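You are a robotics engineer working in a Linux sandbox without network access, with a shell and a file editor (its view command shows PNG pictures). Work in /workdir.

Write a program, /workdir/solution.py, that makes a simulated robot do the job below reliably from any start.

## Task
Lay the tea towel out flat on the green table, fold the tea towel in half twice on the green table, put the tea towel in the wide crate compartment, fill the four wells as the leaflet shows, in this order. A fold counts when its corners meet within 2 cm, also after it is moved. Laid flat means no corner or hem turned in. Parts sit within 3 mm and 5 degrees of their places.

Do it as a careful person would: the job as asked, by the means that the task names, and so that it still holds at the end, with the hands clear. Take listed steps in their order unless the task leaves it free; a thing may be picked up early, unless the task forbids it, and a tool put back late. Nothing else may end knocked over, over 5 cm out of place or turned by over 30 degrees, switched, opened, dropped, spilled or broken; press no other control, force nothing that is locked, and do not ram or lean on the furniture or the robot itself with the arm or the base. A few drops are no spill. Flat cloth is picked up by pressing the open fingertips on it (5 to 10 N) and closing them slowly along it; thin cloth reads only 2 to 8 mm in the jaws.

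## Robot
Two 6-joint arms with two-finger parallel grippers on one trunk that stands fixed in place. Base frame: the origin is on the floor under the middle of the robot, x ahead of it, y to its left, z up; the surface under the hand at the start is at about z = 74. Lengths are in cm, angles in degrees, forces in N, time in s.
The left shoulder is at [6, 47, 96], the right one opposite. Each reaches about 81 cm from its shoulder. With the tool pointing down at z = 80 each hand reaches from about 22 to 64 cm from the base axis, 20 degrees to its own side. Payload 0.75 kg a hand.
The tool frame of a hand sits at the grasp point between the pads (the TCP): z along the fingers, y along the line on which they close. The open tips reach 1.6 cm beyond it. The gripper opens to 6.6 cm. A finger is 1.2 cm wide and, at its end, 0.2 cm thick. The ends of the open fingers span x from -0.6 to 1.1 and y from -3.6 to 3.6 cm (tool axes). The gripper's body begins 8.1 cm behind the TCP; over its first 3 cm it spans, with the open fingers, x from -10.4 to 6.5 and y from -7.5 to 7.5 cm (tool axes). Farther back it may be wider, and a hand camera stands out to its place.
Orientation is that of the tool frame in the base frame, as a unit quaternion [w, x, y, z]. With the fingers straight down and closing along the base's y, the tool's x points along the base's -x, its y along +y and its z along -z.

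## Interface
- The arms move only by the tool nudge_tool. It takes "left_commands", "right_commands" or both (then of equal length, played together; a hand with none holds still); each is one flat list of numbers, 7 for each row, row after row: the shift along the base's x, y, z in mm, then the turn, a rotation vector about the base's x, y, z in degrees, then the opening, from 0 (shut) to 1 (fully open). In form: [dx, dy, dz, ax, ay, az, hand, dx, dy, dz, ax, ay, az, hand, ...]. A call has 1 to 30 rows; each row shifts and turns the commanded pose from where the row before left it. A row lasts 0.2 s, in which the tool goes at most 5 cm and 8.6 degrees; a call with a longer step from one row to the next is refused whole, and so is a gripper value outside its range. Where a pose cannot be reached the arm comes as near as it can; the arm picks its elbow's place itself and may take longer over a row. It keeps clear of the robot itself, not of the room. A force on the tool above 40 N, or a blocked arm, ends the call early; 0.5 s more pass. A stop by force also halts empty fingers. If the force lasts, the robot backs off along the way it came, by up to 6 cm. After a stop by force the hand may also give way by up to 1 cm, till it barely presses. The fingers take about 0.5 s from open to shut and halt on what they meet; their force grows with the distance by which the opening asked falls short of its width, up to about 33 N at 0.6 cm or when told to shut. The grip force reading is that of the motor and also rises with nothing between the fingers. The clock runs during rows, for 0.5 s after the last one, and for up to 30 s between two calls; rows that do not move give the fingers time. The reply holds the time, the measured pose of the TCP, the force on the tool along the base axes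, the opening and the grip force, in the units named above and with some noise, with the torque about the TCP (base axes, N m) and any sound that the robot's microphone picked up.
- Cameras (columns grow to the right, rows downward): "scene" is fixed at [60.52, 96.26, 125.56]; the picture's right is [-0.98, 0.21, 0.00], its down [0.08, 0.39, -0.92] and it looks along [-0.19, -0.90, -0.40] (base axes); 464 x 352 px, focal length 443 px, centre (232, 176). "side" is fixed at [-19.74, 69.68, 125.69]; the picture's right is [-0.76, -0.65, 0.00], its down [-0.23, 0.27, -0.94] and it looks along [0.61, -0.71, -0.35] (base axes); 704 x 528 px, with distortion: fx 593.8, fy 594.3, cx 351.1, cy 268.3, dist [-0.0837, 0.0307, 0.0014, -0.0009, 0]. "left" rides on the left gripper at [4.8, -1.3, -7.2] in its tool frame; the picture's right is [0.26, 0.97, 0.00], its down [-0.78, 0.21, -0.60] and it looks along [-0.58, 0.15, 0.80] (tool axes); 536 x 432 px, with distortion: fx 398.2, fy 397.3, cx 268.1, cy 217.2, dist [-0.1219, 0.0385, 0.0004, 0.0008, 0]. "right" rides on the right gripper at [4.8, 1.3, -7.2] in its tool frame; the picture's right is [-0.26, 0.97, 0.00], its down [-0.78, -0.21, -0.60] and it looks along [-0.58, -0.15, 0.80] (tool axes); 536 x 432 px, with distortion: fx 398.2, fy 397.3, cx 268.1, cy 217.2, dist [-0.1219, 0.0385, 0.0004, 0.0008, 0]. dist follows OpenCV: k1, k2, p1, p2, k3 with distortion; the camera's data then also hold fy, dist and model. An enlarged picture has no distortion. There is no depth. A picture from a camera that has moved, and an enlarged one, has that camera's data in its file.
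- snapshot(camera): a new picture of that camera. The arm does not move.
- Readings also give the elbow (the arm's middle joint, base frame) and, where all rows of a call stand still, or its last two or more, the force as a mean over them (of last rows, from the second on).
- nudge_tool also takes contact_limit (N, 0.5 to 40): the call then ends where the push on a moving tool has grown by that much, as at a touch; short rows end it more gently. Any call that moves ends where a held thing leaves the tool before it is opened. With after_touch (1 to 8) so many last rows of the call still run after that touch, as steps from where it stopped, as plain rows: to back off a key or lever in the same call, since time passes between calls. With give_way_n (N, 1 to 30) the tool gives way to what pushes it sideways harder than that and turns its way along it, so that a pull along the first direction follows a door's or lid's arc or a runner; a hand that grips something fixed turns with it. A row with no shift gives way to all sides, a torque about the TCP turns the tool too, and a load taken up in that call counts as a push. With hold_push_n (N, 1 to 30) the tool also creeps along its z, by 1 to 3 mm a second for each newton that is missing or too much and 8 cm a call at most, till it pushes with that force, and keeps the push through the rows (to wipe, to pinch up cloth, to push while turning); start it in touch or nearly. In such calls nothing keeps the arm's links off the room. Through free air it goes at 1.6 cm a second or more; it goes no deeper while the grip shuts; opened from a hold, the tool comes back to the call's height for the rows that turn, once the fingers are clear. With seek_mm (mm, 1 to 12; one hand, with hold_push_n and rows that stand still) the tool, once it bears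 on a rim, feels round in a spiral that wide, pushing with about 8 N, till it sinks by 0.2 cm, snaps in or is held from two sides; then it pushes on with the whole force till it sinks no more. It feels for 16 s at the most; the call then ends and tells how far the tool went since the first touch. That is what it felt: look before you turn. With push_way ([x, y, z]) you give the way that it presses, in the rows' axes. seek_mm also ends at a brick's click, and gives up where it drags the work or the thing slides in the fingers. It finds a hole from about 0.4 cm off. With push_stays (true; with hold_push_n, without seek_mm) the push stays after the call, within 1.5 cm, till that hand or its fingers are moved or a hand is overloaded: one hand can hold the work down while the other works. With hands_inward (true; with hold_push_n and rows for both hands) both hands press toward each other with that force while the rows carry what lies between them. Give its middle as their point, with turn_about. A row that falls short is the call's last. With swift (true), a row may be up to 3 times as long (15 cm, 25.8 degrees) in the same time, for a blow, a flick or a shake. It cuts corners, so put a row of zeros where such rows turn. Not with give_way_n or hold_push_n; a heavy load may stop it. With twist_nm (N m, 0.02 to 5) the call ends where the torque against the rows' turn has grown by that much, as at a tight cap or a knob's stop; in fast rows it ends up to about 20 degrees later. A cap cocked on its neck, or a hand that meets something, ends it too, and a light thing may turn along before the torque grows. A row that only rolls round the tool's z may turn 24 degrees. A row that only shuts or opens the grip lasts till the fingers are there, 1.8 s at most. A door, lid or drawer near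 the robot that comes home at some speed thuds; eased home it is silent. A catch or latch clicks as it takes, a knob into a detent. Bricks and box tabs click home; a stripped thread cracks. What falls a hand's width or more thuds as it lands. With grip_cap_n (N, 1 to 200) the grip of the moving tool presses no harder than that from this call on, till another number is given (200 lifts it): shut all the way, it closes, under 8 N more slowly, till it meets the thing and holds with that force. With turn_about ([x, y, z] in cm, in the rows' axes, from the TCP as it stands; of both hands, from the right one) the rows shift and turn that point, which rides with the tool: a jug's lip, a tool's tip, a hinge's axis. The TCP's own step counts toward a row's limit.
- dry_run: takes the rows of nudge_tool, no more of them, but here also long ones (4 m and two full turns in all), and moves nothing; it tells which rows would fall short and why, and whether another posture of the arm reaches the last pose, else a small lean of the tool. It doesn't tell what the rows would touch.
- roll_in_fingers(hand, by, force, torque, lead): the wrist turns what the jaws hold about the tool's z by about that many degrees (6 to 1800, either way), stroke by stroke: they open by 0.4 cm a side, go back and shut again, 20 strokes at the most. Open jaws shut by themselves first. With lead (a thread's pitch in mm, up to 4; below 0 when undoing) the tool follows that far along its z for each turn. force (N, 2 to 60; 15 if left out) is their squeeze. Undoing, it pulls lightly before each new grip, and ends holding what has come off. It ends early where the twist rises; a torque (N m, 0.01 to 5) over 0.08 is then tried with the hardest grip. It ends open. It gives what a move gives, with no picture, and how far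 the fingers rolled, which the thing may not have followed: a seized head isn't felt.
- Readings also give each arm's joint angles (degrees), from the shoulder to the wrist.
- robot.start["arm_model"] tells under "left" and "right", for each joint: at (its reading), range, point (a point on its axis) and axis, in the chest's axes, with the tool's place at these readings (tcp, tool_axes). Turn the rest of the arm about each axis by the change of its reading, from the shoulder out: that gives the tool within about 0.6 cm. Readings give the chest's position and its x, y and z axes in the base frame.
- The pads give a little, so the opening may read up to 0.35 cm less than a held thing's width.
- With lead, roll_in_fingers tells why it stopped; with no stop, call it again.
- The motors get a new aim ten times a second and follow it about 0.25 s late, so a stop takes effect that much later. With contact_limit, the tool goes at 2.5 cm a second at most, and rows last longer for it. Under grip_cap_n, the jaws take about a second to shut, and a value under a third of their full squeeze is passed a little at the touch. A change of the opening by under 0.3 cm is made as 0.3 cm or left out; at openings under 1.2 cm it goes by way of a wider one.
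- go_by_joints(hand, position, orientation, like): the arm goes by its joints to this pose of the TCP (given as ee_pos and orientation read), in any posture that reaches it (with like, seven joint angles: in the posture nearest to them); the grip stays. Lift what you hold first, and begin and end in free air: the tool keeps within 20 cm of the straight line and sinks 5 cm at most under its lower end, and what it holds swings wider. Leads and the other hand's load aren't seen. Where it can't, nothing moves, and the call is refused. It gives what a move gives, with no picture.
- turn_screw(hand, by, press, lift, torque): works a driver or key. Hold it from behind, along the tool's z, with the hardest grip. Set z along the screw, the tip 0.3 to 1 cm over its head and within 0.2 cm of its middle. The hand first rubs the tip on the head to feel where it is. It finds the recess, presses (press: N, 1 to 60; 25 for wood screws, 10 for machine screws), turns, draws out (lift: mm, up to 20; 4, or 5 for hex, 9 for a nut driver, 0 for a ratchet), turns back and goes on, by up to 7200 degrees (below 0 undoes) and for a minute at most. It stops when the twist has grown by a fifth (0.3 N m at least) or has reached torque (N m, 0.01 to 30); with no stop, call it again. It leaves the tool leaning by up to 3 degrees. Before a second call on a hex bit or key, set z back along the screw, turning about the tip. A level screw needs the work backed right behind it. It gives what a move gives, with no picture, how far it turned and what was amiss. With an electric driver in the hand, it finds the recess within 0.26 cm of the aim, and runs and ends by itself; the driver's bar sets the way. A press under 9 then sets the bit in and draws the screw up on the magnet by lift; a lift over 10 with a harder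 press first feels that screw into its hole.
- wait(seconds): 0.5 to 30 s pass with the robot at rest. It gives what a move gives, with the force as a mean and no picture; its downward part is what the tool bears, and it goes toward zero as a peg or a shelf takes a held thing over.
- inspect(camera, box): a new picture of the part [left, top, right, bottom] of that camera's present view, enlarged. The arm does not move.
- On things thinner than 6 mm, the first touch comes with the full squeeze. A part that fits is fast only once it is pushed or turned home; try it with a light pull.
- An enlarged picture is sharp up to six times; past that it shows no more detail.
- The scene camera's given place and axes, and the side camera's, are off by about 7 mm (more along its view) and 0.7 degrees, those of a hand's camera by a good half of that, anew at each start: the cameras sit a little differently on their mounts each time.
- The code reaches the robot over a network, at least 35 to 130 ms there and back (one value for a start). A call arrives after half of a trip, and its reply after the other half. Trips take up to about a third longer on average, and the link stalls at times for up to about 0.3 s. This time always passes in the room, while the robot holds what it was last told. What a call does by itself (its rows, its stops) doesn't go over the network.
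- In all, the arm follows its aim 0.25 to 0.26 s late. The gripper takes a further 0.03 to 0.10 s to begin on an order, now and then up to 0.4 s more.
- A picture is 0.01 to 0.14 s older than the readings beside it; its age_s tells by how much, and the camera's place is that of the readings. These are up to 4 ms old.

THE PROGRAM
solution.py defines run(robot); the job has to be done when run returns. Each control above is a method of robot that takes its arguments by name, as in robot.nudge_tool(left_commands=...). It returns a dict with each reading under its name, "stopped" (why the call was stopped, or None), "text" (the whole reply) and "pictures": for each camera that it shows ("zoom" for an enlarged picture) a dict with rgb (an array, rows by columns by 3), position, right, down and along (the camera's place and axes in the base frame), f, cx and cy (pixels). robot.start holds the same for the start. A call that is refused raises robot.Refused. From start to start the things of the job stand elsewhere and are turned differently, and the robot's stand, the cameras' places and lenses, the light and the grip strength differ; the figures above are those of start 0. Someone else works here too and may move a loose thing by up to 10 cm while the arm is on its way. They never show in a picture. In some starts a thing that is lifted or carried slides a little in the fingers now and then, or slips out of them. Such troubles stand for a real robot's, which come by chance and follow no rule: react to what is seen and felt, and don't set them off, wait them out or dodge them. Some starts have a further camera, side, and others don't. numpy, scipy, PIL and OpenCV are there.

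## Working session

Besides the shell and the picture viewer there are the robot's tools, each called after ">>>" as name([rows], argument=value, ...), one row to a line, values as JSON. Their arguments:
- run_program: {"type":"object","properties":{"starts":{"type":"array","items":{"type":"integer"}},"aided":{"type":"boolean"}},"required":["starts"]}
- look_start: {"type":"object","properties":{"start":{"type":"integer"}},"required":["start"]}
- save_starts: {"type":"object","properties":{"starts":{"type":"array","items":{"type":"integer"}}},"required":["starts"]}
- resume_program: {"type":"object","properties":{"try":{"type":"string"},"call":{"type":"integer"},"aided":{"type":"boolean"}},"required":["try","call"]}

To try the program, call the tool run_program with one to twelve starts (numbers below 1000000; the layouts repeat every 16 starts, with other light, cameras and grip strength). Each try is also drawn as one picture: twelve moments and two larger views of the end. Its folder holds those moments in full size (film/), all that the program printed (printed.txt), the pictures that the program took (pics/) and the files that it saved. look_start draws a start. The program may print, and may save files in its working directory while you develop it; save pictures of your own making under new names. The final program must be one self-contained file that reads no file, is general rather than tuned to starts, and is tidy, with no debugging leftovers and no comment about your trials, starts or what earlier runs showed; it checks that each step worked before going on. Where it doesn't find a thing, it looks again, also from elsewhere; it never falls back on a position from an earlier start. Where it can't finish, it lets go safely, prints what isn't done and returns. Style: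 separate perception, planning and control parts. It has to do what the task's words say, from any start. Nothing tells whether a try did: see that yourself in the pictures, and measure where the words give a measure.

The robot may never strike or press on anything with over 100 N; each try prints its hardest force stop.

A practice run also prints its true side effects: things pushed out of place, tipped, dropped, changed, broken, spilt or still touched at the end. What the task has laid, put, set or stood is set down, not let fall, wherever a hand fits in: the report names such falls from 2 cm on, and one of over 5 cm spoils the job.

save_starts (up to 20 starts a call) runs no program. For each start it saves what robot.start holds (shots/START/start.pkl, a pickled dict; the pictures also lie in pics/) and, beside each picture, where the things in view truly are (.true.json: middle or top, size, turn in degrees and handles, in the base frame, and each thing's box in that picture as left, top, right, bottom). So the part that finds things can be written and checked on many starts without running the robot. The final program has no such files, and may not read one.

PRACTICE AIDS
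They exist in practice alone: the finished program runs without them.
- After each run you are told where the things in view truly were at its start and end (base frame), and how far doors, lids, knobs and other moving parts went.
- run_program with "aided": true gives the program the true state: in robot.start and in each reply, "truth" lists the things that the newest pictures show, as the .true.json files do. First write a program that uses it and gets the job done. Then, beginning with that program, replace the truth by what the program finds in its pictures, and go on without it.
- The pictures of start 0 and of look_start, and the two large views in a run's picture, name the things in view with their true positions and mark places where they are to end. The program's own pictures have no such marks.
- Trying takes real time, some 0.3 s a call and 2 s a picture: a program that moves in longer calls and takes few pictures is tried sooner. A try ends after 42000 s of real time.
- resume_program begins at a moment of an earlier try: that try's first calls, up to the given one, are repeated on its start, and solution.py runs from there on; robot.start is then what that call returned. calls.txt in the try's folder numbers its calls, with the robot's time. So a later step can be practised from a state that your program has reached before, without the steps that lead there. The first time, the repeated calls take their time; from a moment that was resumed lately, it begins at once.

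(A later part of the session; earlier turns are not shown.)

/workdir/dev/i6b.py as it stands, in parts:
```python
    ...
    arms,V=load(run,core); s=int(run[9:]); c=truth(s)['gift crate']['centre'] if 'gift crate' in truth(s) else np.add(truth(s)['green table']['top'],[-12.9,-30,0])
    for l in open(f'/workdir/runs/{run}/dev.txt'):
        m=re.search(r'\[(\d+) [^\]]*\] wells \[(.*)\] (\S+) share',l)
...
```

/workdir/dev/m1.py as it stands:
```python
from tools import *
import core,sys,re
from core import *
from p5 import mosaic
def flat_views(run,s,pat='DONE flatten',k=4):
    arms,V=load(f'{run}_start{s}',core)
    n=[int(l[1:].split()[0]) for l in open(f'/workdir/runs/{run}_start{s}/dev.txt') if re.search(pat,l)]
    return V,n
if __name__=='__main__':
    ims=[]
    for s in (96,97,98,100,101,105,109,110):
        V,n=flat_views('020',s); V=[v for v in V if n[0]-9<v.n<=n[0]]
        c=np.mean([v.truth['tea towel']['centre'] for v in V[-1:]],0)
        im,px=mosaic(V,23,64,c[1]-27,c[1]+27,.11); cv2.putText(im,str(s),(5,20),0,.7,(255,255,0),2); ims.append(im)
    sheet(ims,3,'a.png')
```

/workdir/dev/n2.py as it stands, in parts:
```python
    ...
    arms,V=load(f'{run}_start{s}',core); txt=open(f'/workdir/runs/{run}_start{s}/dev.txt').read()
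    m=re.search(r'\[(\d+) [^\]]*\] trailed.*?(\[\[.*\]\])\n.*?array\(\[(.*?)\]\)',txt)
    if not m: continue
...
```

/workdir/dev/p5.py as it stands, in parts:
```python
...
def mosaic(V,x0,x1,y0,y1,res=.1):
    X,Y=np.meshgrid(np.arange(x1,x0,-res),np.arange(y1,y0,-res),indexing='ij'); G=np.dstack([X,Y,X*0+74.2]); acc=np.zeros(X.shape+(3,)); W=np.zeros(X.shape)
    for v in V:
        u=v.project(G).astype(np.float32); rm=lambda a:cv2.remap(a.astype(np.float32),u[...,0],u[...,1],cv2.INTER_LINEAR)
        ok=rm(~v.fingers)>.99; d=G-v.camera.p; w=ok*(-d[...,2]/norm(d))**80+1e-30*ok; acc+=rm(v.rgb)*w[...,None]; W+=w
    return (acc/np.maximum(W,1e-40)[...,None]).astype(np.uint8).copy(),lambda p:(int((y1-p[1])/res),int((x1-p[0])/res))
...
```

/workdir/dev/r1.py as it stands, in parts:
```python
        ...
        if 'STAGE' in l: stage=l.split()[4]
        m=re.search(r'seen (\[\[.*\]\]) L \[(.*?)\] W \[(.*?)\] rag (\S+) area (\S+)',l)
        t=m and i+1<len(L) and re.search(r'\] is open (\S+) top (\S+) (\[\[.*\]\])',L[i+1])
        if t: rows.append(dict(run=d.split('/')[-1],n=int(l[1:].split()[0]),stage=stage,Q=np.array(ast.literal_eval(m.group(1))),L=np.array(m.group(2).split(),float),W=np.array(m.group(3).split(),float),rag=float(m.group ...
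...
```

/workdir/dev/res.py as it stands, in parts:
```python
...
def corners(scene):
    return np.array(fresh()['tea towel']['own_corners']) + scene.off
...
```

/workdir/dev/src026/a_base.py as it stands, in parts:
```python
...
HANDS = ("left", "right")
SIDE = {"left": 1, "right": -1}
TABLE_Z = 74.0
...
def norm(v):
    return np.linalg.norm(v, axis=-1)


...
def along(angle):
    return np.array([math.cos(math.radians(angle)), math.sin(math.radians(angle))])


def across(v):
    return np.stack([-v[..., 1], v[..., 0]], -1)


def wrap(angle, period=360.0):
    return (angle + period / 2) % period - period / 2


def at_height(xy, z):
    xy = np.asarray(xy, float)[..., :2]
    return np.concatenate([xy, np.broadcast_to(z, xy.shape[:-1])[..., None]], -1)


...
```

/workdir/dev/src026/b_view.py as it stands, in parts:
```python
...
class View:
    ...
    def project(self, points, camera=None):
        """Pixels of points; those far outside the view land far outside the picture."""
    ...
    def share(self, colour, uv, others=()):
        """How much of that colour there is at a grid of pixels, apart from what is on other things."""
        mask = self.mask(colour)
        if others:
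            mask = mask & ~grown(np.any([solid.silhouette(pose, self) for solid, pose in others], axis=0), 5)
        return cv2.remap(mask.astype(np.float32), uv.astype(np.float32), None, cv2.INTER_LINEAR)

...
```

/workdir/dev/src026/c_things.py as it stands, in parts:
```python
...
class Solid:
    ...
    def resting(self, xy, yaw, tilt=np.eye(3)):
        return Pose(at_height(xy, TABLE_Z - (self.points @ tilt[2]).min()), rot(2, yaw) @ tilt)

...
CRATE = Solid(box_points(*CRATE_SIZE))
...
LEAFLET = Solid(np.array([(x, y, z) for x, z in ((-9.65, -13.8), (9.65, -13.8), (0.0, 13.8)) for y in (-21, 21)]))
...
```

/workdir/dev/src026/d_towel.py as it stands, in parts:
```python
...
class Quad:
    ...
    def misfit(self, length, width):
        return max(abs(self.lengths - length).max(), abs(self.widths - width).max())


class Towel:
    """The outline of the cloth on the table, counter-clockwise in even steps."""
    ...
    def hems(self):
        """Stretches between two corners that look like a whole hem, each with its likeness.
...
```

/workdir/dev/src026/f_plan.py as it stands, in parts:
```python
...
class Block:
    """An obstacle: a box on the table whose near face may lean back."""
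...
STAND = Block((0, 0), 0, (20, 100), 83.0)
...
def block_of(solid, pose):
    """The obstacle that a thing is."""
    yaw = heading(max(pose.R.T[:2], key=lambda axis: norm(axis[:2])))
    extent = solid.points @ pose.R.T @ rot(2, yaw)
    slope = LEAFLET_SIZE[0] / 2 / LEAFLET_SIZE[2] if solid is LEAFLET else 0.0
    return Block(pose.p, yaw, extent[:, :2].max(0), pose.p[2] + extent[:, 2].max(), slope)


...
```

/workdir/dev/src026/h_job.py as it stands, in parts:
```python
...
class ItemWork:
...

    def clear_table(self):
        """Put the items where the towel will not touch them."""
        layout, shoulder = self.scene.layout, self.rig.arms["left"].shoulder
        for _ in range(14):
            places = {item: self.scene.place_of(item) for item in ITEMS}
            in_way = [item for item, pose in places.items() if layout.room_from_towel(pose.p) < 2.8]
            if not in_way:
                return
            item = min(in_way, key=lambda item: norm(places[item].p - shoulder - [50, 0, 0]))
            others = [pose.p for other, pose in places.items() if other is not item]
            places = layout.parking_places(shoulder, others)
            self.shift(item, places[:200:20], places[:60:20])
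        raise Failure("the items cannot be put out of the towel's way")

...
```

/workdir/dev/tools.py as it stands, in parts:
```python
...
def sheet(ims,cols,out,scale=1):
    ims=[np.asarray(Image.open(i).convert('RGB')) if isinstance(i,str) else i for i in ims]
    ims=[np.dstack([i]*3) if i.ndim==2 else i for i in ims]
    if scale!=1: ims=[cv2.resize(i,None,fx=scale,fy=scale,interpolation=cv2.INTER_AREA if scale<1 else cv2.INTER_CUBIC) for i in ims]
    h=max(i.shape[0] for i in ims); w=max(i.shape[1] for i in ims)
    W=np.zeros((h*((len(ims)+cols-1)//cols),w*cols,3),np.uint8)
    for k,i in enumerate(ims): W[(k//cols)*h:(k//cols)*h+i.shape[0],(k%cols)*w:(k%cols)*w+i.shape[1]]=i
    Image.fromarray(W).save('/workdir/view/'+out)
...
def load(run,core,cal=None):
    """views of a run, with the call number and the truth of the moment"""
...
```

```bash
cd /workdir/dev; sed -n '/STAGE flatten/,$p' ../runs/026_start148/dev.txt | grep -v "pressed\|level" | cut -c1-190 | head -44; cat q1.py | head -20
```

```text
[86 113s 366r] STAGE flatten
[89 117s 378r] seen [[25.2, -3.5], [45.3, -16.4], [61.3, -2.5], [38.4, 14.2]] L [21.17 22.06] W [23.98 28.32] rag 12.3 area 374
[91 117s 381r] is open 0.26 top 80.6 [[40.7, 9.6, 74.1], [47.0, 5.1, 74.1], [60.6, -2.7, 74.1], [37.7, -12.9, 74.1]]
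[91 117s 381r] hem [array([60.36, -2.27]), array([ 37.76, -12.75])] 29.75 pull [-9.34 14.  ]
[107 144s 596r] seen [[35.4, -9.0], [63.2, 0.7], [45.3, 31.2], [20.6, 23.3]] L [35.3  35.58] W [29.42 25.98] rag 13.4 area 505
[109 144s 599r] is open 0.33 top 80.1 [[31.5, 23.7, 74.1], [38.7, 17.8, 74.1], [55.2, 5.5, 74.1], [35.4, -9.1, 74.2]]
[109 144s 599r] hem [array([31.22, 23.66]), array([35.46, -8.94])] 43.25 pull [0. 0.]
[109 144s 599r] pinch [('l', array([32.69, 17.88]), -143, 0), ('r', array([39.97, -5.04]), 108, 0)]
[121 177s 982r] pinched l tip [31.68 19.34 76.8 ] err [ 0.25 -0.22  0.1 ] op 0.24 F [ 1.6 -3.  -4.4]
[121 177s 982r] pinched r tip [37.94 -6.06 76.4 ] err [-0.03 -0.37 -0.3 ] op 0.28 F [ 1.   0.9 -5.1]
[124 177s 987r] pinched open 0.35 top 79.9 [[29.3, 23.6, 74.1], [37.2, 21.8, 74.1], [54.6, 1.8, 74.1], [34.8, -9.0, 74.1]]
[125 180s 1025r] NOTE nudge_tool ['stopped: stopped in row 9 (right hand): the held thing left the tool; the commanded pose is now the measured one']
[125 180s 1025r] FAILURE the towel was lost or caught on its way ['main', 'run', 'flatten', 'lay_out', 'carry']
[130 192s 1130r] seen [[31.9, 10.0], [46.7, 7.4], [49.2, 35.2], [31.6, 27.9]] L [27.85 17.92] W [15.   19.01] rag 3.1 area 354
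[132 192s 1133r] is open 0.2 top 81.4 [[32.2, 22.9, 74.1], [38.3, 29.3, 74.1], [46.4, 7.3, 74.1], [31.6, 10.0, 74.1]]
[132 192s 1133r] hem [array([47.91, 33.15]), array([31.42, 10.25])] 42.5 pull [-3.7 -8. ]
[142 208s 1226r] seen [[27.9, 2.4], [43.2, -0.3], [47.3, 27.1], [28.7, 19.8]] L [27.77 17.41] W [15.5  19.92] rag 4.1 area 335
[144 208s 1229r] is open 0.21 top 81.1 [[29.1, 15.6, 74.1], [35.6, 22.9, 74.1], [42.9, -0.3, 74.1], [27.7, 2.6, 74.1]]
[144 208s 1229r] hem [array([45.17, 23.35]), array([27.64,  2.81])] 40.5 pull [-0.54  0.  ]
[144 208s 1229r] pinch [('l', array([39.26, 22.63]), -106, 0), ('r', array([31.27,  7.54]), -15, 0)]
[150 220s 1330r] NOTE nudge_tool ['stopped: stopped in row 5 (left hand): the held thing left the tool; the commanded pose is now the measured one']
[157 236s 1468r] NOTE nudge_tool ['stopped: stopped in row 2 (left hand): the held thing left the tool; the commanded pose is now the measured one']
[158 237s 1476r] FAILURE a pinch missed the towel ['main', 'run', 'flatten', 'take_long_hem', 'pinch']
[163 244s 1516r] seen [[27.9, 2.2], [43.3, -0.5], [45.3, 20.8], [28.1, 22.4]] L [21.42 20.19] W [15.69 17.26] rag 4.5 area 310
[165 244s 1518r] is open 0.21 top 80.4 [[28.3, 14.6, 74.1], [35.1, 22.6, 74.1], [43.1, -0.6, 74.1], [27.5, 2.8, 74.1]]
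[165 244s 1518r] hem [array([44.43, 18.92]), array([27.45,  2.81])] 36.5 pull [-0.1  0. ]
[165 244s 1518r] pinch [('l', array([39.62, 15.39]), -31, 0), ('r', array([33.42,  4.43]), -82, 0)]
[171 258s 1621r] NOTE nudge_tool ['stopped: stopped in row 5 (right hand): the held thing left the tool; the commanded pose is now the measured one']
[172 259s 1634r] pinched l tip [41.2  16.87 77.03] err [ 0.49 -0.32  0.33] op 0.88 F [ 0.2 -0.1 -5.4]
[172 259s 1634r] pinched r tip [31.72  4.79 78.11] err [0.38 0.67 1.41] op 0.6 F [ 1.  -0.4 -4.6]
[175 259s 1639r] pinched open 0.2 top 80.9 [[28.4, 13.9, 74.1], [37.2, 23.5, 74.1], [41.9, -0.8, 74.2], [30.7, 2.3, 76.6]]
[176 264s 1710r] NOTE nudge_tool ['right hand out of reach, approached as far as the arm can: row 22 (row 22: the arm is stretched; short by 1.7 cm and 6.0 degrees)']
[182 277s 1833r] trailed open 0.18 top 95.9 [[33.7, 5.7, 74.1], [28.7, 9.8, 82.5], [29.0, 8.5, 74.1], [48.0, 9.4, 74.1]]
[183 277s 1835r] pinch [('r', array([36.2 ,  5.12]), 69, 3)]
[198 300s 2118r] FAILURE a pinch missed the towel ['run', 'flatten', 'take_long_hem', 'take_trailing_corner', 'pinch']
[205 310s 2189r] seen [[23.4, 36.1], [40.3, 19.4], [49.9, 31.8], [35.0, 45.2]] L [15.69 14.73] W [23.73 20.04] rag 6.0 area 303
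[207 310s 2193r] is open 0.21 top 81.7 [[32.6, 37.6, 74.1], [30.0, 36.4, 74.8], [35.3, 36.5, 74.1], [41.2, 23.2, 74.1]]
[207 310s 2193r] hem [array([44.97, 37.29]), array([28.81, 28.17])] 31.25 pull [  0. -25.]
[216 327s 2309r] seen [[20.8, 1.9], [40.7, -4.9], [46.8, 15.3], [31.1, 21.6]] L [21.16 22.24] W [21.   16.99] rag 8.1 area 351
[218 327s 2312r] is open 0.22 top 81.6 [[32.4, 13.0, 74.1], [29.8, 11.9, 74.7], [35.1, 12.2, 74.1], [40.9, -1.1, 74.1]]
[218 327s 2312r] hem [array([45.38, 11.36]), array([28.81,  3.42])] 30.5 pull [ 0. -2.]
[218 327s 2312r] pinch [('l', array([40.43,  8.94]), -205, 0), ('r', array([34.77,  3.45]), -112, -15)]
[227 357s 2593r] pinched l tip [41.11 10.94 76.42] err [-0.2   0.09 -0.28] op 0.32 F [ 3.8 -4.9 -3.7]
[227 357s 2593r] pinched r tip [32.55  4.19 76.47] err [-0.28 -0.06 -0.38] op 0.2 F [ 4.8  7.4 -6.1]
"""q1.py RUN STAGE starts: hand pictures of a stage"""
from m1 import *
run,stage,hand=sys.argv[1:4]; rows=[]
for s in sys.argv[4:]:
    arms,V=load(f'{run}_start{s}',core); a=b=None
    for l in open(f'/workdir/runs/{run}_start{s}/dev.txt'):
        if ' STAGE ' in l or 'GIVEN UP' in l:
            n=int(l[1:].split()[0])
            if a is not None and b is None: b=n
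            if ' STAGE '+stage in l and a is None: a=n
    rows.append([cv2.putText(v.rgb.copy(),f'{s} {v.n}',(5,30),0,1,(255,255,0),2) for v in V if a<v.n<=(b or 1e9) and v.arm.hand[0] in hand])
c=max(map(len,rows)); sheet([im for r in rows for im in r+[np.zeros_like(r[0])]*(c-len(r))],c,'a.png',min(.7,3.1/c))
```

```bash
cd /workdir/dev; cat > r5.py <<'E'
"""r5.py run_start:call ... : what was seen at a 'seen' line, with the chosen hem and true corners"""
from m1 import *
import ast
ims=[]
for a in sys.argv[1:]:
    run,k=a.split(':'); run=run.replace('_','_start'); arms,V=load(run,core); L=open(f'/workdir/runs/{run}/dev.txt').read().splitlines(); c=0
    lo,hi=map(int,k.split('-'))
    for i,l in enumerate(L):
        if ' seen ' in l:
            c+=1
            if not lo<=c<=hi: continue
            n=int(l[1:].split()[0]); W=[v for v in V if n-7<v.n<=n and v.opening>6]; m=re.search(r'\] is open (\S+) top (\S+) (\[\[.*\]\])',L[i+1]); C=np.array(ast.literal_eval(m.group(3))); y=np.mean(ast.literal_eval(re.search(r'seen (\[\[.*\]\])',l).group(1)),0)[1]
            im,px=mosaic(W,20,74,y-28,y+28,.15); cv2.putText(im,f'{run[9:]} {n}',(5,20),0,.7,(255,255,0),2)
            for j,p in enumerate(C): cv2.putText(im,str(j),px(p),0,.6,(0,0,255),2); cv2.circle(im,px(p),2,(0,0,255),-1)
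            for x in L[i+2:i+4]:
                if '] hem ' in x:
                    for p in re.findall(r'array\(\[(.*?)\]',x): cv2.circle(im,px(np.array(p.split(','),float)),7,(0,0,0),2)
            ims.append(im)
sheet(ims,4,'a.png')
E
python3 r5.py 026_148:1-7 026_150:1-5
```

```text
(no output)
```

View /workdir/view/a.png

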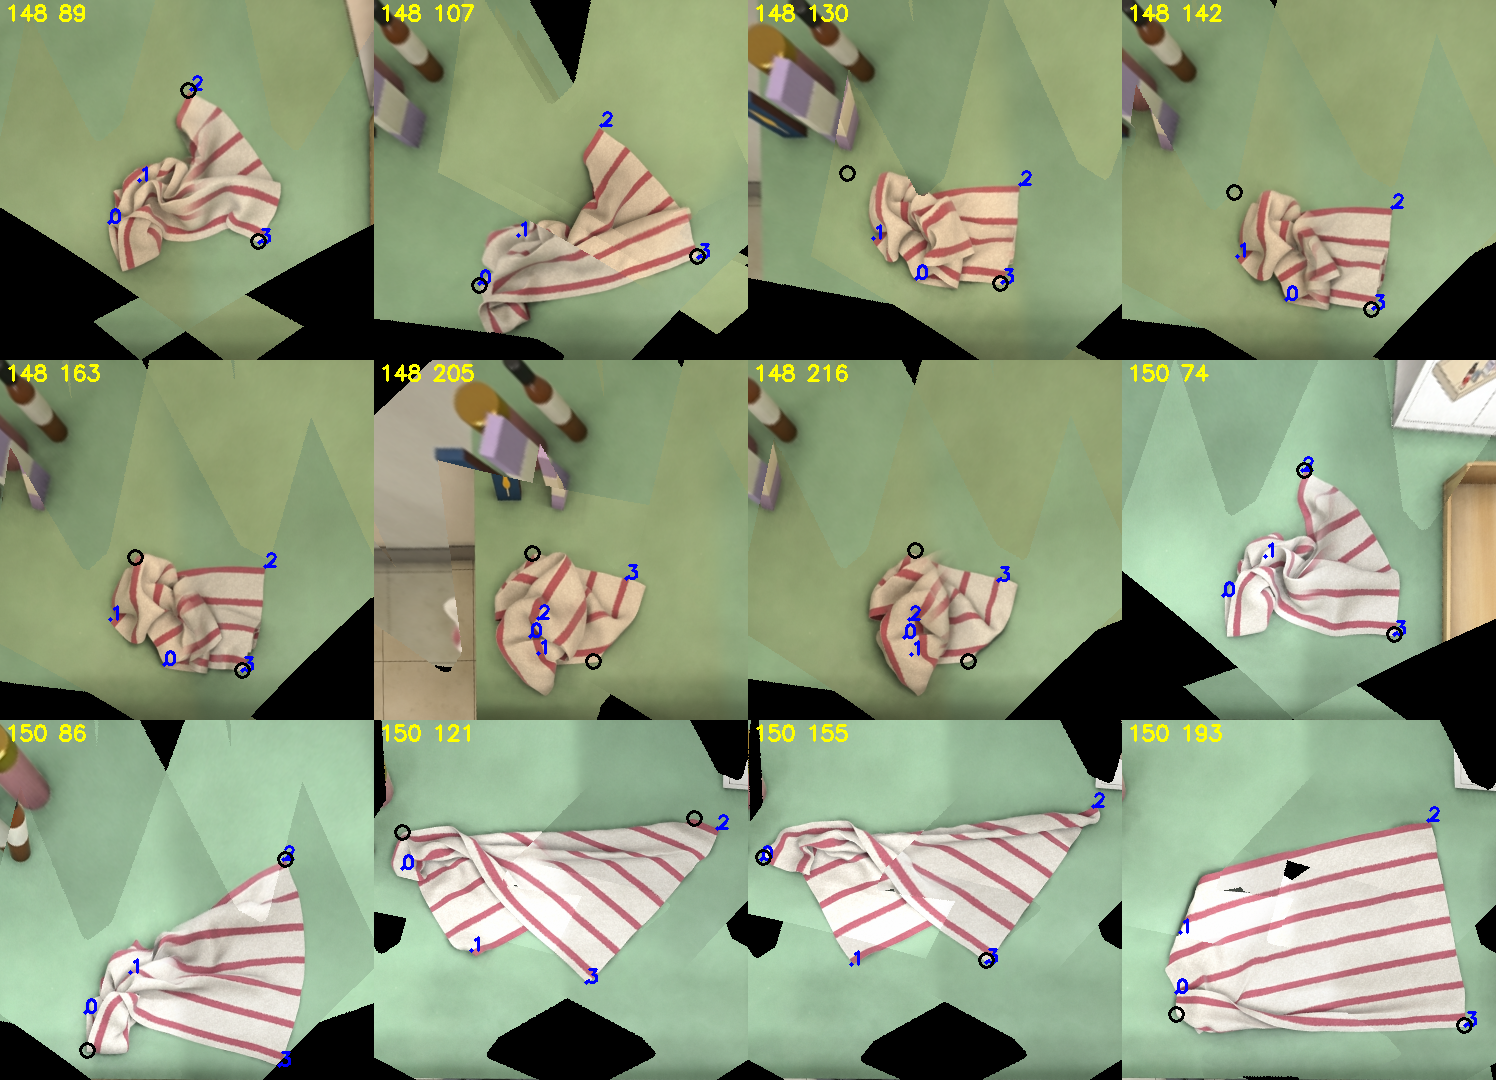

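```bash
cd /workdir/runs; for d in 02[0-6]_start*; do awk -v d=$d '/STAGE/{st=$5" "$6} /left the tool|FAILURE/{ if (st !~ /fill_well|clear/) print d, st, substr($0,1,150)}' $d/dev.txt 2>/dev/null; done | sed 's/NOTE nudge_tool//; s/the commanded.*//; s/_start/_/' | cut -c1-190 | grep -v "not even" | head -70
```

```text
020_100 flatten  [113 151s 598r] FAILURE a pinch missed the towel ['main', 'run', 'flatten', 'take_long_hem', 'pinch']
020_100 pack  [252 381s 2167r] FAILURE the towel does not lie folded inside the compartment ['practice', 'main', 'run', 'pack']
020_102 flatten  [112 160s 649r] FAILURE a pinch missed the towel ['main', 'run', 'flatten', 'take_long_hem', 'pinch']
020_102 flatten  [264 374s 2123r] FAILURE the towel does not lie flat ['<module>', 'practice', 'main', 'run', 'flatten']
020_104 flatten  [141 185s 737r] FAILURE a pinch missed the towel ['main', 'run', 'flatten', 'take_long_hem', 'pinch']
020_104 flatten  [276 376s 2035r] FAILURE the towel does not lie flat ['<module>', 'practice', 'main', 'run', 'flatten']
020_105 fold_lengthwise  [212 300s 1525r] FAILURE a pinch missed the towel ['practice', 'main', 'run', 'fold_lengthwise', 'pinch']
020_106 flatten  [229 322s 1764r] FAILURE the towel does not lie flat ['<module>', 'practice', 'main', 'run', 'flatten']
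020_109 flatten  [152 188s 784r] FAILURE a pinch missed the towel ['main', 'run', 'flatten', 'take_long_hem', 'pinch']
020_110 pack  [248 383s 2206r] FAILURE the towel does not lie folded inside the compartment ['practice', 'main', 'run', 'pack']
020_96 flatten  [109 144s 653r] FAILURE a pinch missed the towel ['main', 'run', 'flatten', 'take_long_hem', 'pinch']
020_96 pack  [241 360s 2194r] FAILURE the towel does not lie folded inside the compartment ['practice', 'main', 'run', 'pack']
020_97 pack  [236 355s 1993r] FAILURE the towel does not lie folded inside the compartment ['practice', 'main', 'run', 'pack']
020_98 flatten  [128 182s 684r] FAILURE a pinch missed the towel ['main', 'run', 'flatten', 'take_long_hem', 'pinch']
022_100 pack  [29 390s 1882r] FAILURE the towel does not lie folded inside the compartment ['_run_code', '<module>', 'practice', 'main', 'pack']
024_112 flatten  [137 184s 882r]  ['stopped: stopped in row 5 (left hand): the held thing left the tool; 
024_112 flatten  [211 282s 1608r]  ['stopped: stopped in row 6 (right hand): the held thing left the tool; 
024_114 flatten  [223 298s 1564r]  ['stopped: stopped in row 6 (left hand): the held thing left the tool; 
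024_115 flatten  [159 225s 1118r] FAILURE the right hand cannot reach [57. -9. 76.] ['flatten', 'lay_out', 'unpinch', 'wipe', 'track']
024_118 flatten  [137 202s 1099r]  ['stopped: stopped in row 2 (left hand): the held thing left the tool; 
024_124 fold_lengthwise  [201 271s 1277r]  ['stopped: stopped in row 6 (left hand): the held thing left the tool; 
024_124 fold_across  [270 366s 1672r] FAILURE the towel cannot be slid over the table's edge ['practice', 'main', 'run', 'fold_across', 'slide_over_edge']
024_125 flatten  [142 201s 956r]  ['stopped: stopped in row 2 (left hand): the held thing left the tool; 
024_125 flatten  [185 262s 1243r]  ['stopped: stopped in row 2 (left hand): the held thing left the tool; 
024_126 flatten  [108 156s 533r]  ['stopped: stopped in row 6 (left hand): the held thing left the tool; 
024_126 flatten  [113 162s 599r] FAILURE the towel was lost or caught on its way ['flatten', 'take_long_hem', 'trail', 'carry']
024_126 flatten  [118 173s 693r] FAILURE a hand was stopped on its way ['run', 'flatten', 'see_heap', 'look', 'travel']
024_126 flatten  [118 173s 693r] FAILURE there is no free way for the hands ['_run_code', '<module>', 'practice', 'main', 'run', 'travel', 'plan_travel']
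025_129 flatten  [225 324s 1633r]  ['stopped: stopped in row 2 (left hand): the held thing left the tool; 
025_129 flatten  [226 325s 1640r] FAILURE a pinch missed the towel ['flatten', 'take_long_hem', 'pinch']
025_130 flatten  [96 141s 480r]  ['stopped: stopped in row 2 (left hand): the held thing left the tool; 
025_130 flatten  [104 153s 579r] FAILURE a pinch missed the towel ['flatten', 'take_long_hem', 'pinch']
025_132 flatten  [268 371s 1853r]  ['stopped: stopped in row 6 (left hand): the held thing left the tool; 
025_134 flatten  [163 244s 1190r]  ['stopped: stopped in row 6 (left hand): the held thing left the tool; 
025_135 pack  [332 474s 2061r] FAILURE the towel does not lie folded inside the compartment ['practice', 'main', 'run', 'pack']
025_142 flatten  [157 234s 1034r]  ['stopped: stopped in row 2 (right hand): the held thing left the tool; 
026_144 flatten  [110 161s 854r]  ['stopped: stopped in row 6 (right hand): the held thing left the tool; 
026_145 fold_lengthwise  [184 269s 1573r]  ['stopped: stopped in row 3 (right hand): the held thing left the tool; 
026_145 flatten again [480 658s 4784r]  ['stopped: stopped in row 6 (right hand): the held thing left the tool; 
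026_145 pack  [653 902s 6498r] FAILURE the towel does not lie folded inside the compartment ['<module>', 'practice', 'main', 'run', 'pack']
026_146 pack  [477 685s 5418r] FAILURE the towel does not lie folded inside the compartment ['<module>', 'practice', 'main', 'run', 'pack']
026_147 flatten  [159 237s 1505r] FAILURE the right hand cannot reach [57. -9. 76.] ['flatten', 'lay_out', 'unpinch', 'wipe', 'track']
026_147 flatten again [327 460s 3362r]  ['stopped: stopped in row 6 (right hand): the held thing left the tool; 
026_147 flatten again [512 728s 6019r] FAILURE the right hand cannot reach [57. -9. 76.] ['flatten', 'lay_out', 'unpinch', 'wipe', 'track']
026_148 flatten  [125 180s 1025r]  ['stopped: stopped in row 9 (right hand): the held thing left the tool; 
026_148 flatten  [125 180s 1025r] FAILURE the towel was lost or caught on its way ['main', 'run', 'flatten', 'lay_out', 'carry']
026_148 flatten  [150 220s 1330r]  ['stopped: stopped in row 5 (left hand): the held thing left the tool; 
026_148 flatten  [157 236s 1468r]  ['stopped: stopped in row 2 (left hand): the held thing left the tool; 
026_148 flatten  [158 237s 1476r] FAILURE a pinch missed the towel ['main', 'run', 'flatten', 'take_long_hem', 'pinch']
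026_148 flatten  [171 258s 1621r]  ['stopped: stopped in row 5 (right hand): the held thing left the tool; 
026_148 flatten  [198 300s 2118r] FAILURE a pinch missed the towel ['run', 'flatten', 'take_long_hem', 'take_trailing_corner', 'pinch']
026_148 flatten  [251 395s 3093r] FAILURE a pinch missed the towel ['run', 'flatten', 'take_long_hem', 'take_trailing_corner', 'pinch']
026_150 flatten  [94 134s 599r]  ['stopped: stopped in row 4 (left hand): the held thing left the tool; 
026_150 flatten  [201 264s 1733r]  ['stopped: stopped in row 4 (left hand): the held thing left the tool; 
026_150 fold_lengthwise  [366 484s 3496r]  ['stopped: stopped in row 6 (right hand): the held thing left the tool; 
026_150 flatten again [402 528s 3860r]  ['stopped: stopped in row 5 (right hand): the held thing left the tool; 
026_151 flatten  [161 240s 1394r]  ['stopped: stopped in row 6 (right hand): the held thing left the tool; 
026_151 fold_lengthwise  [238 336s 2119r]  ['stopped: stopped in row 6 (right hand): the held thing left the tool; 
026_153 fold_lengthwise  [224 312s 1947r]  ['stopped: stopped in row 5 (left hand): the held thing left the tool; 
026_153 fold_lengthwise  [362 498s 3490r]  ['stopped: stopped in row 6 (right hand): the held thing left the tool; 
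026_153 pack  [531 730s 5287r] FAILURE the towel does not lie folded inside the compartment ['<module>', 'practice', 'main', 'run', 'pack']
026_154 flatten  [111 167s 930r]  ['stopped: stopped in row 6 (right hand): the held thing left the tool; 
026_157 flatten  [136 224s 1413r]  ['stopped: stopped in row 2 (left hand): the held thing left the tool; 
026_158 flatten  [123 184s 957r]  ['stopped: stopped in row 6 (right hand): the held thing left the tool; 
026_158 flatten  [162 233s 1333r]  ['stopped: stopped in row 6 (left hand): the held thing left the tool; 
026_158 fold_lengthwise  [263 351s 2145r]  ['stopped: stopped in row 5 (right hand): the held thing left the tool; 
026_158 flatten again [371 491s 3401r]  ['stopped: stopped in row 5 (right hand): the held thing left the tool; 
```

```bash
cd /workdir/dev; cat > mkseen.py <<'E'
"""cache the top views (red, cloth, bare) of every state seen while flattening"""
from m1 import *
import ast,os
def states(run):
    arms,V=load(run,core); L=open(f'/workdir/runs/{run}/dev.txt').read().splitlines(); stage=''; last=0; out=[]
    m=[re.search(r'crate \[(.*?)\] (\S+) leaflet \[(.*?)\] edges (\S+) (\S+)',l) for l in L]; m=[x for x in m if x][0]
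    crate=CRATE.resting(np.array(m.group(1).split(),float),float(m.group(2))); leaf=LEAFLET.resting(np.array(m.group(3).split(),float),0); ne,le=float(m.group(4)),float(m.group(5))
    for i,l in enumerate(L):
        if l[0]!='[': continue
        n=int(l[1:].split()[0])
        if 'STAGE' in l: stage=l.split()[4]
        if ' seen ' in l:
            t=re.search(r'\] is open (\S+) top (\S+) (\[\[.*\]\])',L[i+1]); W=[v for v in V if last<v.n<=n and v.opening>6]
            if t and W:
                T=W[-1].truth; B=[STAND,block_of(CRATE,crate),block_of(LEAFLET,leaf)]+[Block(T[k]['centre'],T[k]['yaw'],np.array(T[k]['size'])/2+.8,80) for k in ('candle tin','wax melt bar','blue matchbox','small oil bottle') if k in T]
                for v in W: v.truth=None; v.cached=(None,None)
                out.append(dict(run=run,n=n,stage=stage,views=W,blocks=B,ne=ne,le=le,open=float(t.group(1)),C=np.array(ast.literal_eval(t.group(3)))))
        if re.search(r'\] (seen|ironed|opened|level|STAGE|DONE|pinched|held|FAILURE)',l): last=n
    return out
for pat in sys.argv[1:]:
    for d in sorted(glob.glob(f'/workdir/runs/{pat}_start*')):
        run=d.split('/')[-1]
        try: S=states(run)
        except Exception as e: print(run,e); continue
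        os.makedirs('/tmp/states',exist_ok=True); pickle.dump(S,open(f'/tmp/states/{run}.pkl','wb'))
E
time python3 mkseen.py 020 024 025 026; du -sh /tmp/states; df -h /tmp | tail -1
cat > hm.py <<'E'
"""how well the hem choice does on cached states"""
from m1 import *
def towels(test):
    for f in sorted(glob.glob('/tmp/states/*.pkl')):
        for s in pickle.load(open(f,'rb')):
            if test(s):
                try: s['towel']=Towel(s['views'],np.array([s['ne']+.8,-50]),np.array([78,s['le']-1.5]),s['blocks'],along(90))
                except Failure: continue
                yield s
def truth_of(hem,C):
    d=[norm(C[:,:2]-hem.corners[h].p) for h in HANDS]
    pairs=[(1,2),(0,3)] if hem.long else [(0,1),(2,3)]
    return min(max(d[0][a],d[1][b]) for p in pairs for a,b in (p,p[::-1]))
if __name__=='__main__':
    for s in towels(lambda s:s['stage'] in('flatten','clear_table') and s['open']<.8):
        t=s['towel']; H=sorted(t.hems(),key=lambda h:-h[0]-h[1].long*(1+.4*h[1].side))
        print(s['run'].replace('start',''),s['n'],'A%.0f'%t.area,' '.join('%s%.1f%s'%('L' if h.long else 'S',k,'ok' if e<2.5 else '~' if e<6 else 'X') for k,h in H[:4] for e in [truth_of(h,s['C'])]))
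E
time python3 hm.py > /tmp/hm.txt; wc -l /tmp/hm.txt; awk '$4 !~ /ok/' /tmp/hm.txt; awk '$4 ~ /ok/ {printf "%s %s | ", $3,$4}' /tmp/hm.txt
```

```text
024_start112 string index out of range
024_start113 string index out of range
024_start114 string index out of range
024_start118 string index out of range
024_start122 string index out of range
024_start125 string index out of range
025_start129 string index out of range
025_start131 string index out of range
025_start132 string index out of range
025_start133 string index out of range
025_start134 string index out of range
025_start141 string index out of range
025_start142 string index out of range
026_start147 string index out of range
026_start148 string index out of range
026_start149 string index out of range
026_start150 string index out of range
026_start151 string index out of range
026_start154 string index out of range
026_start157 string index out of range
026_start158 string index out of range
473M	/tmp/states
/dev/vda        252G   16G   66G  19% /
62 /tmp/hm.txt
020_100 121 A447 S7.8~ S7.4ok L4.7~ L3.9ok
020_101 73 A403 S8.1~ L4.0X L3.8X L3.8~
020_102 101 A601 L8.7X L3.7X S2.7X S2.2X
020_102 120 A629 L8.4X L6.2~ S5.2X S2.6X
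020_106 149 A945 L9.7~ L9.3~ S8.4ok L6.9X
020_110 98 A350 S7.5~ S6.3X L3.4X L3.2X
020_110 108 A434 S7.9~ L5.4X S5.8X L3.4X
020_110 120 A449 L6.2X S6.2X L3.7X L4.0X
024_126 89 A345 S7.3~ S6.4X L3.5X L3.4X
024_126 99 A432 S8.2~ L5.9X L4.8X S5.9X
025_135 88 A347 S9.5~ S7.2ok S6.5X S6.4X
A371 S9.0ok | A426 S7.7ok | A418 S9.8ok | A569 S9.5ok | A377 S7.9ok | A424 S8.1ok | A463 S8.5ok | A500 S8.9ok | A515 S8.4ok | A1123 L11.0ok | A353 S9.2ok | A504 S8.6ok | A729 S9.5ok | A835 S9.6ok | A364 S8.8ok | A464 S9.2ok | A539 S9.7ok | A702 S9.3ok | A713 L7.2ok | A413 S9.5ok | A480 S9.7ok | A482 S9.6ok | A492 S9.3ok | A379 S9.6ok | A438 S9.7ok | A451 S9.7ok | A454 S9.4ok | A399 S9.3ok | A390 S8.7ok | A570 S9.6ok | A653 S9.7ok | A684 S8.6ok | A413 S9.6ok | A371 S9.1ok | A379 S8.0ok | A439 S8.0ok | A345 S8.2ok | A831 L10.0ok | A384 S9.7ok | A389 S8.8ok | A502 S9.7ok | A458 S9.5ok | A356 S9.0ok | A393 S8.4ok | A375 S9.5ok | A443 S9.7ok | A400 S9.3ok | A481 S9.4ok | A389 S9.0ok | A357 S8.8ok | A565 S9.2ok | 
real	0m7.521s
user	0m3.610s
sys	0m3.121s

real	0m20.641s
user	0m19.825s
sys	0m1.449s
```

```bash
cd /workdir/dev; sed -i "s/if l\[0\]!='\[': continue/if not re.match(r'\\\\[\\\\d+ ',l): continue/" mkseen.py; python3 mkseen.py 020 024 025 026; python3 hm.py > /tmp/hm.txt; wc -l /tmp/hm.txt; awk '$4 !~ /ok/' /tmp/hm.txt; awk '$4 ~ /L.*ok/ {printf "%s %s %s %s %s| ", $1,$2,$3,$4,$5}' /tmp/hm.txt; echo;  awk '$4 ~ /S.*ok/ {print $4}' /tmp/hm.txt | sort | head -8 | xargs
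```

```text
129 /tmp/hm.txt
020_100 121 A447 S7.8~ S7.4ok L4.7~ L3.9ok
020_101 73 A403 S8.1~ L4.0X L3.8X L3.8~
020_102 101 A601 L8.7X L3.7X S2.7X S2.2X
020_102 120 A629 L8.4X L6.2~ S5.2X S2.6X
020_106 149 A945 L9.7~ L9.3~ S8.4ok L6.9X
020_110 98 A350 S7.5~ S6.3X L3.4X L3.2X
020_110 108 A434 S7.9~ L5.4X S5.8X L3.4X
020_110 120 A449 L6.2X S6.2X L3.7X L4.0X
024_112 129 A913 S8.7X L8.1X
024_118 101 A605 L7.2X L2.9X S3.0X S2.5X
024_118 158 A446 L8.6~ L7.1~ L4.1X L2.6X
024_118 197 A1018 L9.5~ L8.3ok L7.7X
024_122 146 A903 L10.1~ S9.5ok L6.0X
024_125 163 A546 S6.7~ L5.4~ S5.7X L3.9X
024_125 177 A701 L6.0X L6.7~ S6.7~ S4.0X
024_125 221 A584 L7.4X L7.5X S7.8ok L6.4~
024_126 89 A345 S7.3~ S6.4X L3.5X L3.4X
024_126 99 A432 S8.2~ L5.9X L4.8X S5.9X
025_135 88 A347 S9.5~ S7.2ok S6.5X S6.4X
025_142 89 A350 S7.1X S7.1~ L3.4X L3.2X
025_142 110 A510 S7.7~ L5.3ok S5.7X L4.3X
025_142 122 A528 S8.5~ L6.8~ S6.1X L5.2X
026_148 130 A354 L3.9X S3.6X
026_148 142 A335 L3.3X L3.2~ L3.1X S3.2X
026_148 163 A310 S5.3X L3.4X L2.4ok L2.3X
026_148 205 A303 S6.0X L4.3X L2.5X L-0.1X
026_148 216 A351 S6.3X S4.9X L3.0X L1.6X
026_148 258 A228 S6.1X S5.3X S4.6X S4.4X
026_149 74 A404 S8.8~ L4.5X L3.4~ L3.0X
026_150 86 A621 L6.0X S6.5X L3.2X S3.7X
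026_150 121 A715 L6.9X L6.7X L5.3~ L4.9ok
026_151 89 A344 S9.5~ S7.2ok S6.7X S6.6X
026_158 89 A342 S8.1~ S7.3X L3.5X L3.4X
026_158 99 A442 S8.0~ L5.1X S5.5X L4.1X
026_158 400 A792 L9.7~ L9.2ok L7.7X S7.6ok
020_104 274 A1123 L11.0ok L9.0ok| 020_106 124 A713 L7.2ok L7.8X| 024_114 138 A934 L10.2ok L8.0X| 024_124 158 A831 L10.0ok L5.7~| 025_142 176 A967 L11.1ok | 026_147 141 A1018 L11.1ok L10.2ok| 026_147 494 A1123 L11.0ok L3.7~| 026_148 107 A505 L5.9ok S7.3ok| 026_149 240 A1068 L10.5ok L6.2~| 026_150 155 A675 L6.5ok L7.3X| 026_157 157 A1054 L11.3ok L4.9~| 026_158 328 A803 L9.1ok S9.4ok| 026_158 364 A799 L8.8ok L8.5~| 
S7.6ok S7.7ok S7.9ok S8.0ok S8.0ok S8.0ok S8.1ok S8.2ok
```

```bash
cd /workdir/dev; cat > fv.py <<'E'
from hm import *
def band(views,colour,p,out,ways,half=.6):
    grid=at_height(p+ways[:,None,None]*out+np.linspace(-half,half,7)[:,None]*across(out),TABLE_Z+.3)
    return sum(v.share(colour,v.project(grid)).mean(1) for v in views)
def stripe(views,p,out):
    ways=np.arange(-4.9,4.9,.05); z=band(views,'red',p,out,ways)@np.exp(2j*np.pi*ways/4.9); return np.angle(z)*4.9/2/np.pi
out=[]
for s in towels(lambda s:s['stage']=='fold_lengthwise' and .45<s['open']<.62):
    t=s['towel']; q=t.quad; C=s['C']
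    if q.misfit(45.2,15.8)>3: continue
    top12=C[1,2]+C[2,2]>C[0,2]+C[3,2] if '150' not in s['run'] else False
    if '150' not in s['run'] : top12=True
    sg=-.7 if top12 else .7; row=[]; worst=0
    for h in ('right','left'):
        inward=-SIDE[h]*q.leftward; p=q.ends[h]+inward*2.2; views=[v for v in s['views'] if v.arm.hand==h]
        mid=stripe(views,p,q.away)-sg; mid=7.8+wrap(mid-7.8,4.9)
        loc=(t.points-p)@np.array([q.away,inward]).T; sel=t.seen&(loc[:,1]>-1.2)&(loc[:,1]<2.5)
        near=np.median(loc[sel&(loc[:,0]<0),0]); far=np.percentile(loc[sel&(loc[:,0]>0),0],75)
        P=min([(1,0),(2,3)],key=lambda k:norm(C[k[0],:2]-p)); d=(C[P[0]]-C[P[1]])*(1 if top12 else -1)
        row+=['| true %4.1f %4.1f short %4.1f long %4.1f'%(d[:2]@q.away,d[:2]@q.leftward,mid-15.6-near,2*(far-mid))]; worst=max(worst,norm(d))
    out.append((worst,s['run'].replace('start',''),s['n'],*row,'dL %.1f'%(q.lengths[1]-45.4)))
for o in sorted(out): print('%.1f'%o[0],*o[1:])
E
python3 fv.py
```

```text
0.4 025_128 184 | true  0.4 -0.0 short  0.5 long -1.2 | true -0.3  0.0 short  0.3 long  0.7 dL 0.3
0.8 026_146 399 | true  0.6  0.5 short  0.6 long -1.7 | true -0.5 -0.0 short  0.3 long  0.5 dL 0.5
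0.9 026_144 261 | true -0.3  0.8 short  0.3 long  0.1 | true -0.4  0.1 short  0.3 long  0.6 dL 0.5
0.9 026_144 359 | true -0.8  0.4 short  0.3 long  0.6 | true -0.3  0.3 short  0.4 long  0.8 dL 0.8
0.9 026_144 165 | true -0.2  0.9 short  0.1 long -0.0 | true -0.8  0.3 short  0.2 long  0.8 dL 0.2
1.2 024_120 167 | true -1.1  0.4 short  2.3 long -3.9 | true  1.1  0.5 short  0.9 long -1.5 dL 0.7
1.2 026_153 453 | true -1.0  0.1 short  0.3 long  0.7 | true -1.2  0.2 short  0.4 long  0.9 dL 0.5
1.3 025_137 220 | true  1.3  0.3 short  1.5 long -2.5 | true  1.2  0.4 short  1.2 long -1.7 dL 0.7
1.4 025_130 184 | true -1.1  0.9 short  0.3 long  0.9 | true  0.6  1.0 short  1.0 long -1.4 dL 0.9
1.5 024_116 204 | true  0.4 -1.1 short  0.9 long -2.2 | true  0.4 -0.4 short  1.4 long -2.0 dL 1.0
1.5 020_101 134 | true -0.4  0.6 short  0.0 long  0.9 | true -1.4  0.5 short  0.5 long  0.3 dL 0.9
1.5 024_115 225 | true -1.3  0.8 short  2.3 long -4.0 | true  1.4  0.4 short  1.4 long -1.9 dL 0.8
1.6 026_145 573 | true  1.1  1.0 short  1.3 long -2.8 | true  0.6  0.9 short  0.7 long -1.0 dL 1.4
1.6 026_147 285 | true -0.5  1.0 short  0.5 long  0.6 | true  1.1  1.1 short  1.1 long -1.8 dL 1.6
1.7 026_147 193 | true  1.0  1.3 short  1.1 long -2.1 | true -0.9 -0.1 short  0.2 long  0.9 dL 0.2
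1.8 020_97 172 | true  0.8  0.3 short  1.2 long -1.6 | true  1.1 -0.0 short  1.2 long -1.9 dL 0.5
1.9 026_154 309 | true -0.4  1.2 short  0.3 long  0.4 | true  1.5  1.1 short  1.4 long -2.6 dL 1.7
2.0 026_153 217 | true  1.8 -0.7 short  1.8 long -3.3 | true -1.8 -0.9 short  0.3 long  0.1 dL 1.3
2.1 025_135 213 | true  0.8  1.4 short  0.8 long -1.5 | true  1.9  0.6 short  1.9 long -3.0 dL 1.1
2.2 020_96 178 | true -0.1  1.1 short  0.3 long  0.6 | true -0.2  1.8 short  1.4 long -1.9 dL 0.8
2.6 020_100 186 | true -0.6  1.2 short  0.1 long  0.2 | true -2.0  1.7 short  0.4 long  0.4 dL 0.6
2.7 020_98 197 | true -0.2  0.9 short  0.2 long  0.9 | true -0.6  2.6 short  0.4 long -2.2 dL 0.1
2.7 026_150 357 | true -1.2  0.9 short -0.2 long  1.1 | true  1.7  2.1 short  0.3 long -1.5 dL 2.2
2.8 025_139 261 | true  2.8 -0.2 short  2.1 long -3.4 | true -1.5 -1.0 short  0.2 long  0.8 dL -0.1
2.8 026_151 254 | true  1.5  1.2 short  1.9 long -2.5 | true  2.6  1.0 short  2.6 long -2.6 dL 1.3
3.0 026_150 257 | true -0.7  0.3 short -0.3 long  0.2 | true -2.0  2.2 short -0.1 long  1.0 dL 0.6
3.0 026_145 434 | true  3.0 -0.0 short -1.6 long  6.2 | true -0.8 -0.7 short  0.1 long  1.0 dL 0.6
3.1 026_158 254 | true  1.3  1.3 short  1.6 long -2.0 | true  2.9  1.2 short  2.9 long -2.7 dL 1.6
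3.2 026_153 353 | true -0.4  1.2 short  0.4 long  0.1 | true  3.0  1.0 short -1.8 long  5.8 dL 1.1
3.3 026_146 200 | true  0.7  1.7 short -0.1 long  0.3 | true -0.3  0.2 short  0.3 long  0.9 dL 0.8
3.4 024_124 215 | true -3.3  0.7 short -0.6 long  4.6 | true  1.0  0.9 short  1.2 long -1.9 dL 0.3
3.5 026_145 284 | true -1.3  1.6 short  0.2 long  0.7 | true  3.1  1.6 short  2.9 long -2.7 dL 2.1
3.5 020_109 223 | true  3.4  1.0 short  3.4 long -3.3 | true  1.4 -0.6 short  1.7 long -3.1 dL -0.2
3.6 026_151 317 | true  0.2  2.1 short  0.0 long  0.2 | true  3.3  1.5 short  3.1 long -2.8 dL 2.2
4.1 026_145 176 | true -1.3  1.3 short  0.4 long  0.3 | true  3.9  1.3 short  3.3 long -3.4 dL 0.4
4.6 026_147 377 | true -1.5  0.1 short  0.4 long  0.3 | true -3.8  2.6 short  0.2 long  0.5 dL 0.5
4.8 026_146 303 | true  2.6 -0.2 short  2.3 long -4.0 | true -4.7  0.9 short  0.4 long -0.2 dL 0.0
5.5 020_110 183 | true -0.0  0.9 short  0.3 long  0.6 | true -4.2  3.5 short  0.2 long -0.9 dL 0.7
5.7 026_145 220 | true -5.5  1.5 short -0.3 long -1.3 | true  3.5  2.4 short -2.0 long  6.0 dL -0.2
18.2 026_153 253 | true -15.8 -9.1 short  0.3 long  0.2 | true -6.4 -1.4 short  0.1 long  0.8 dL -0.5
```

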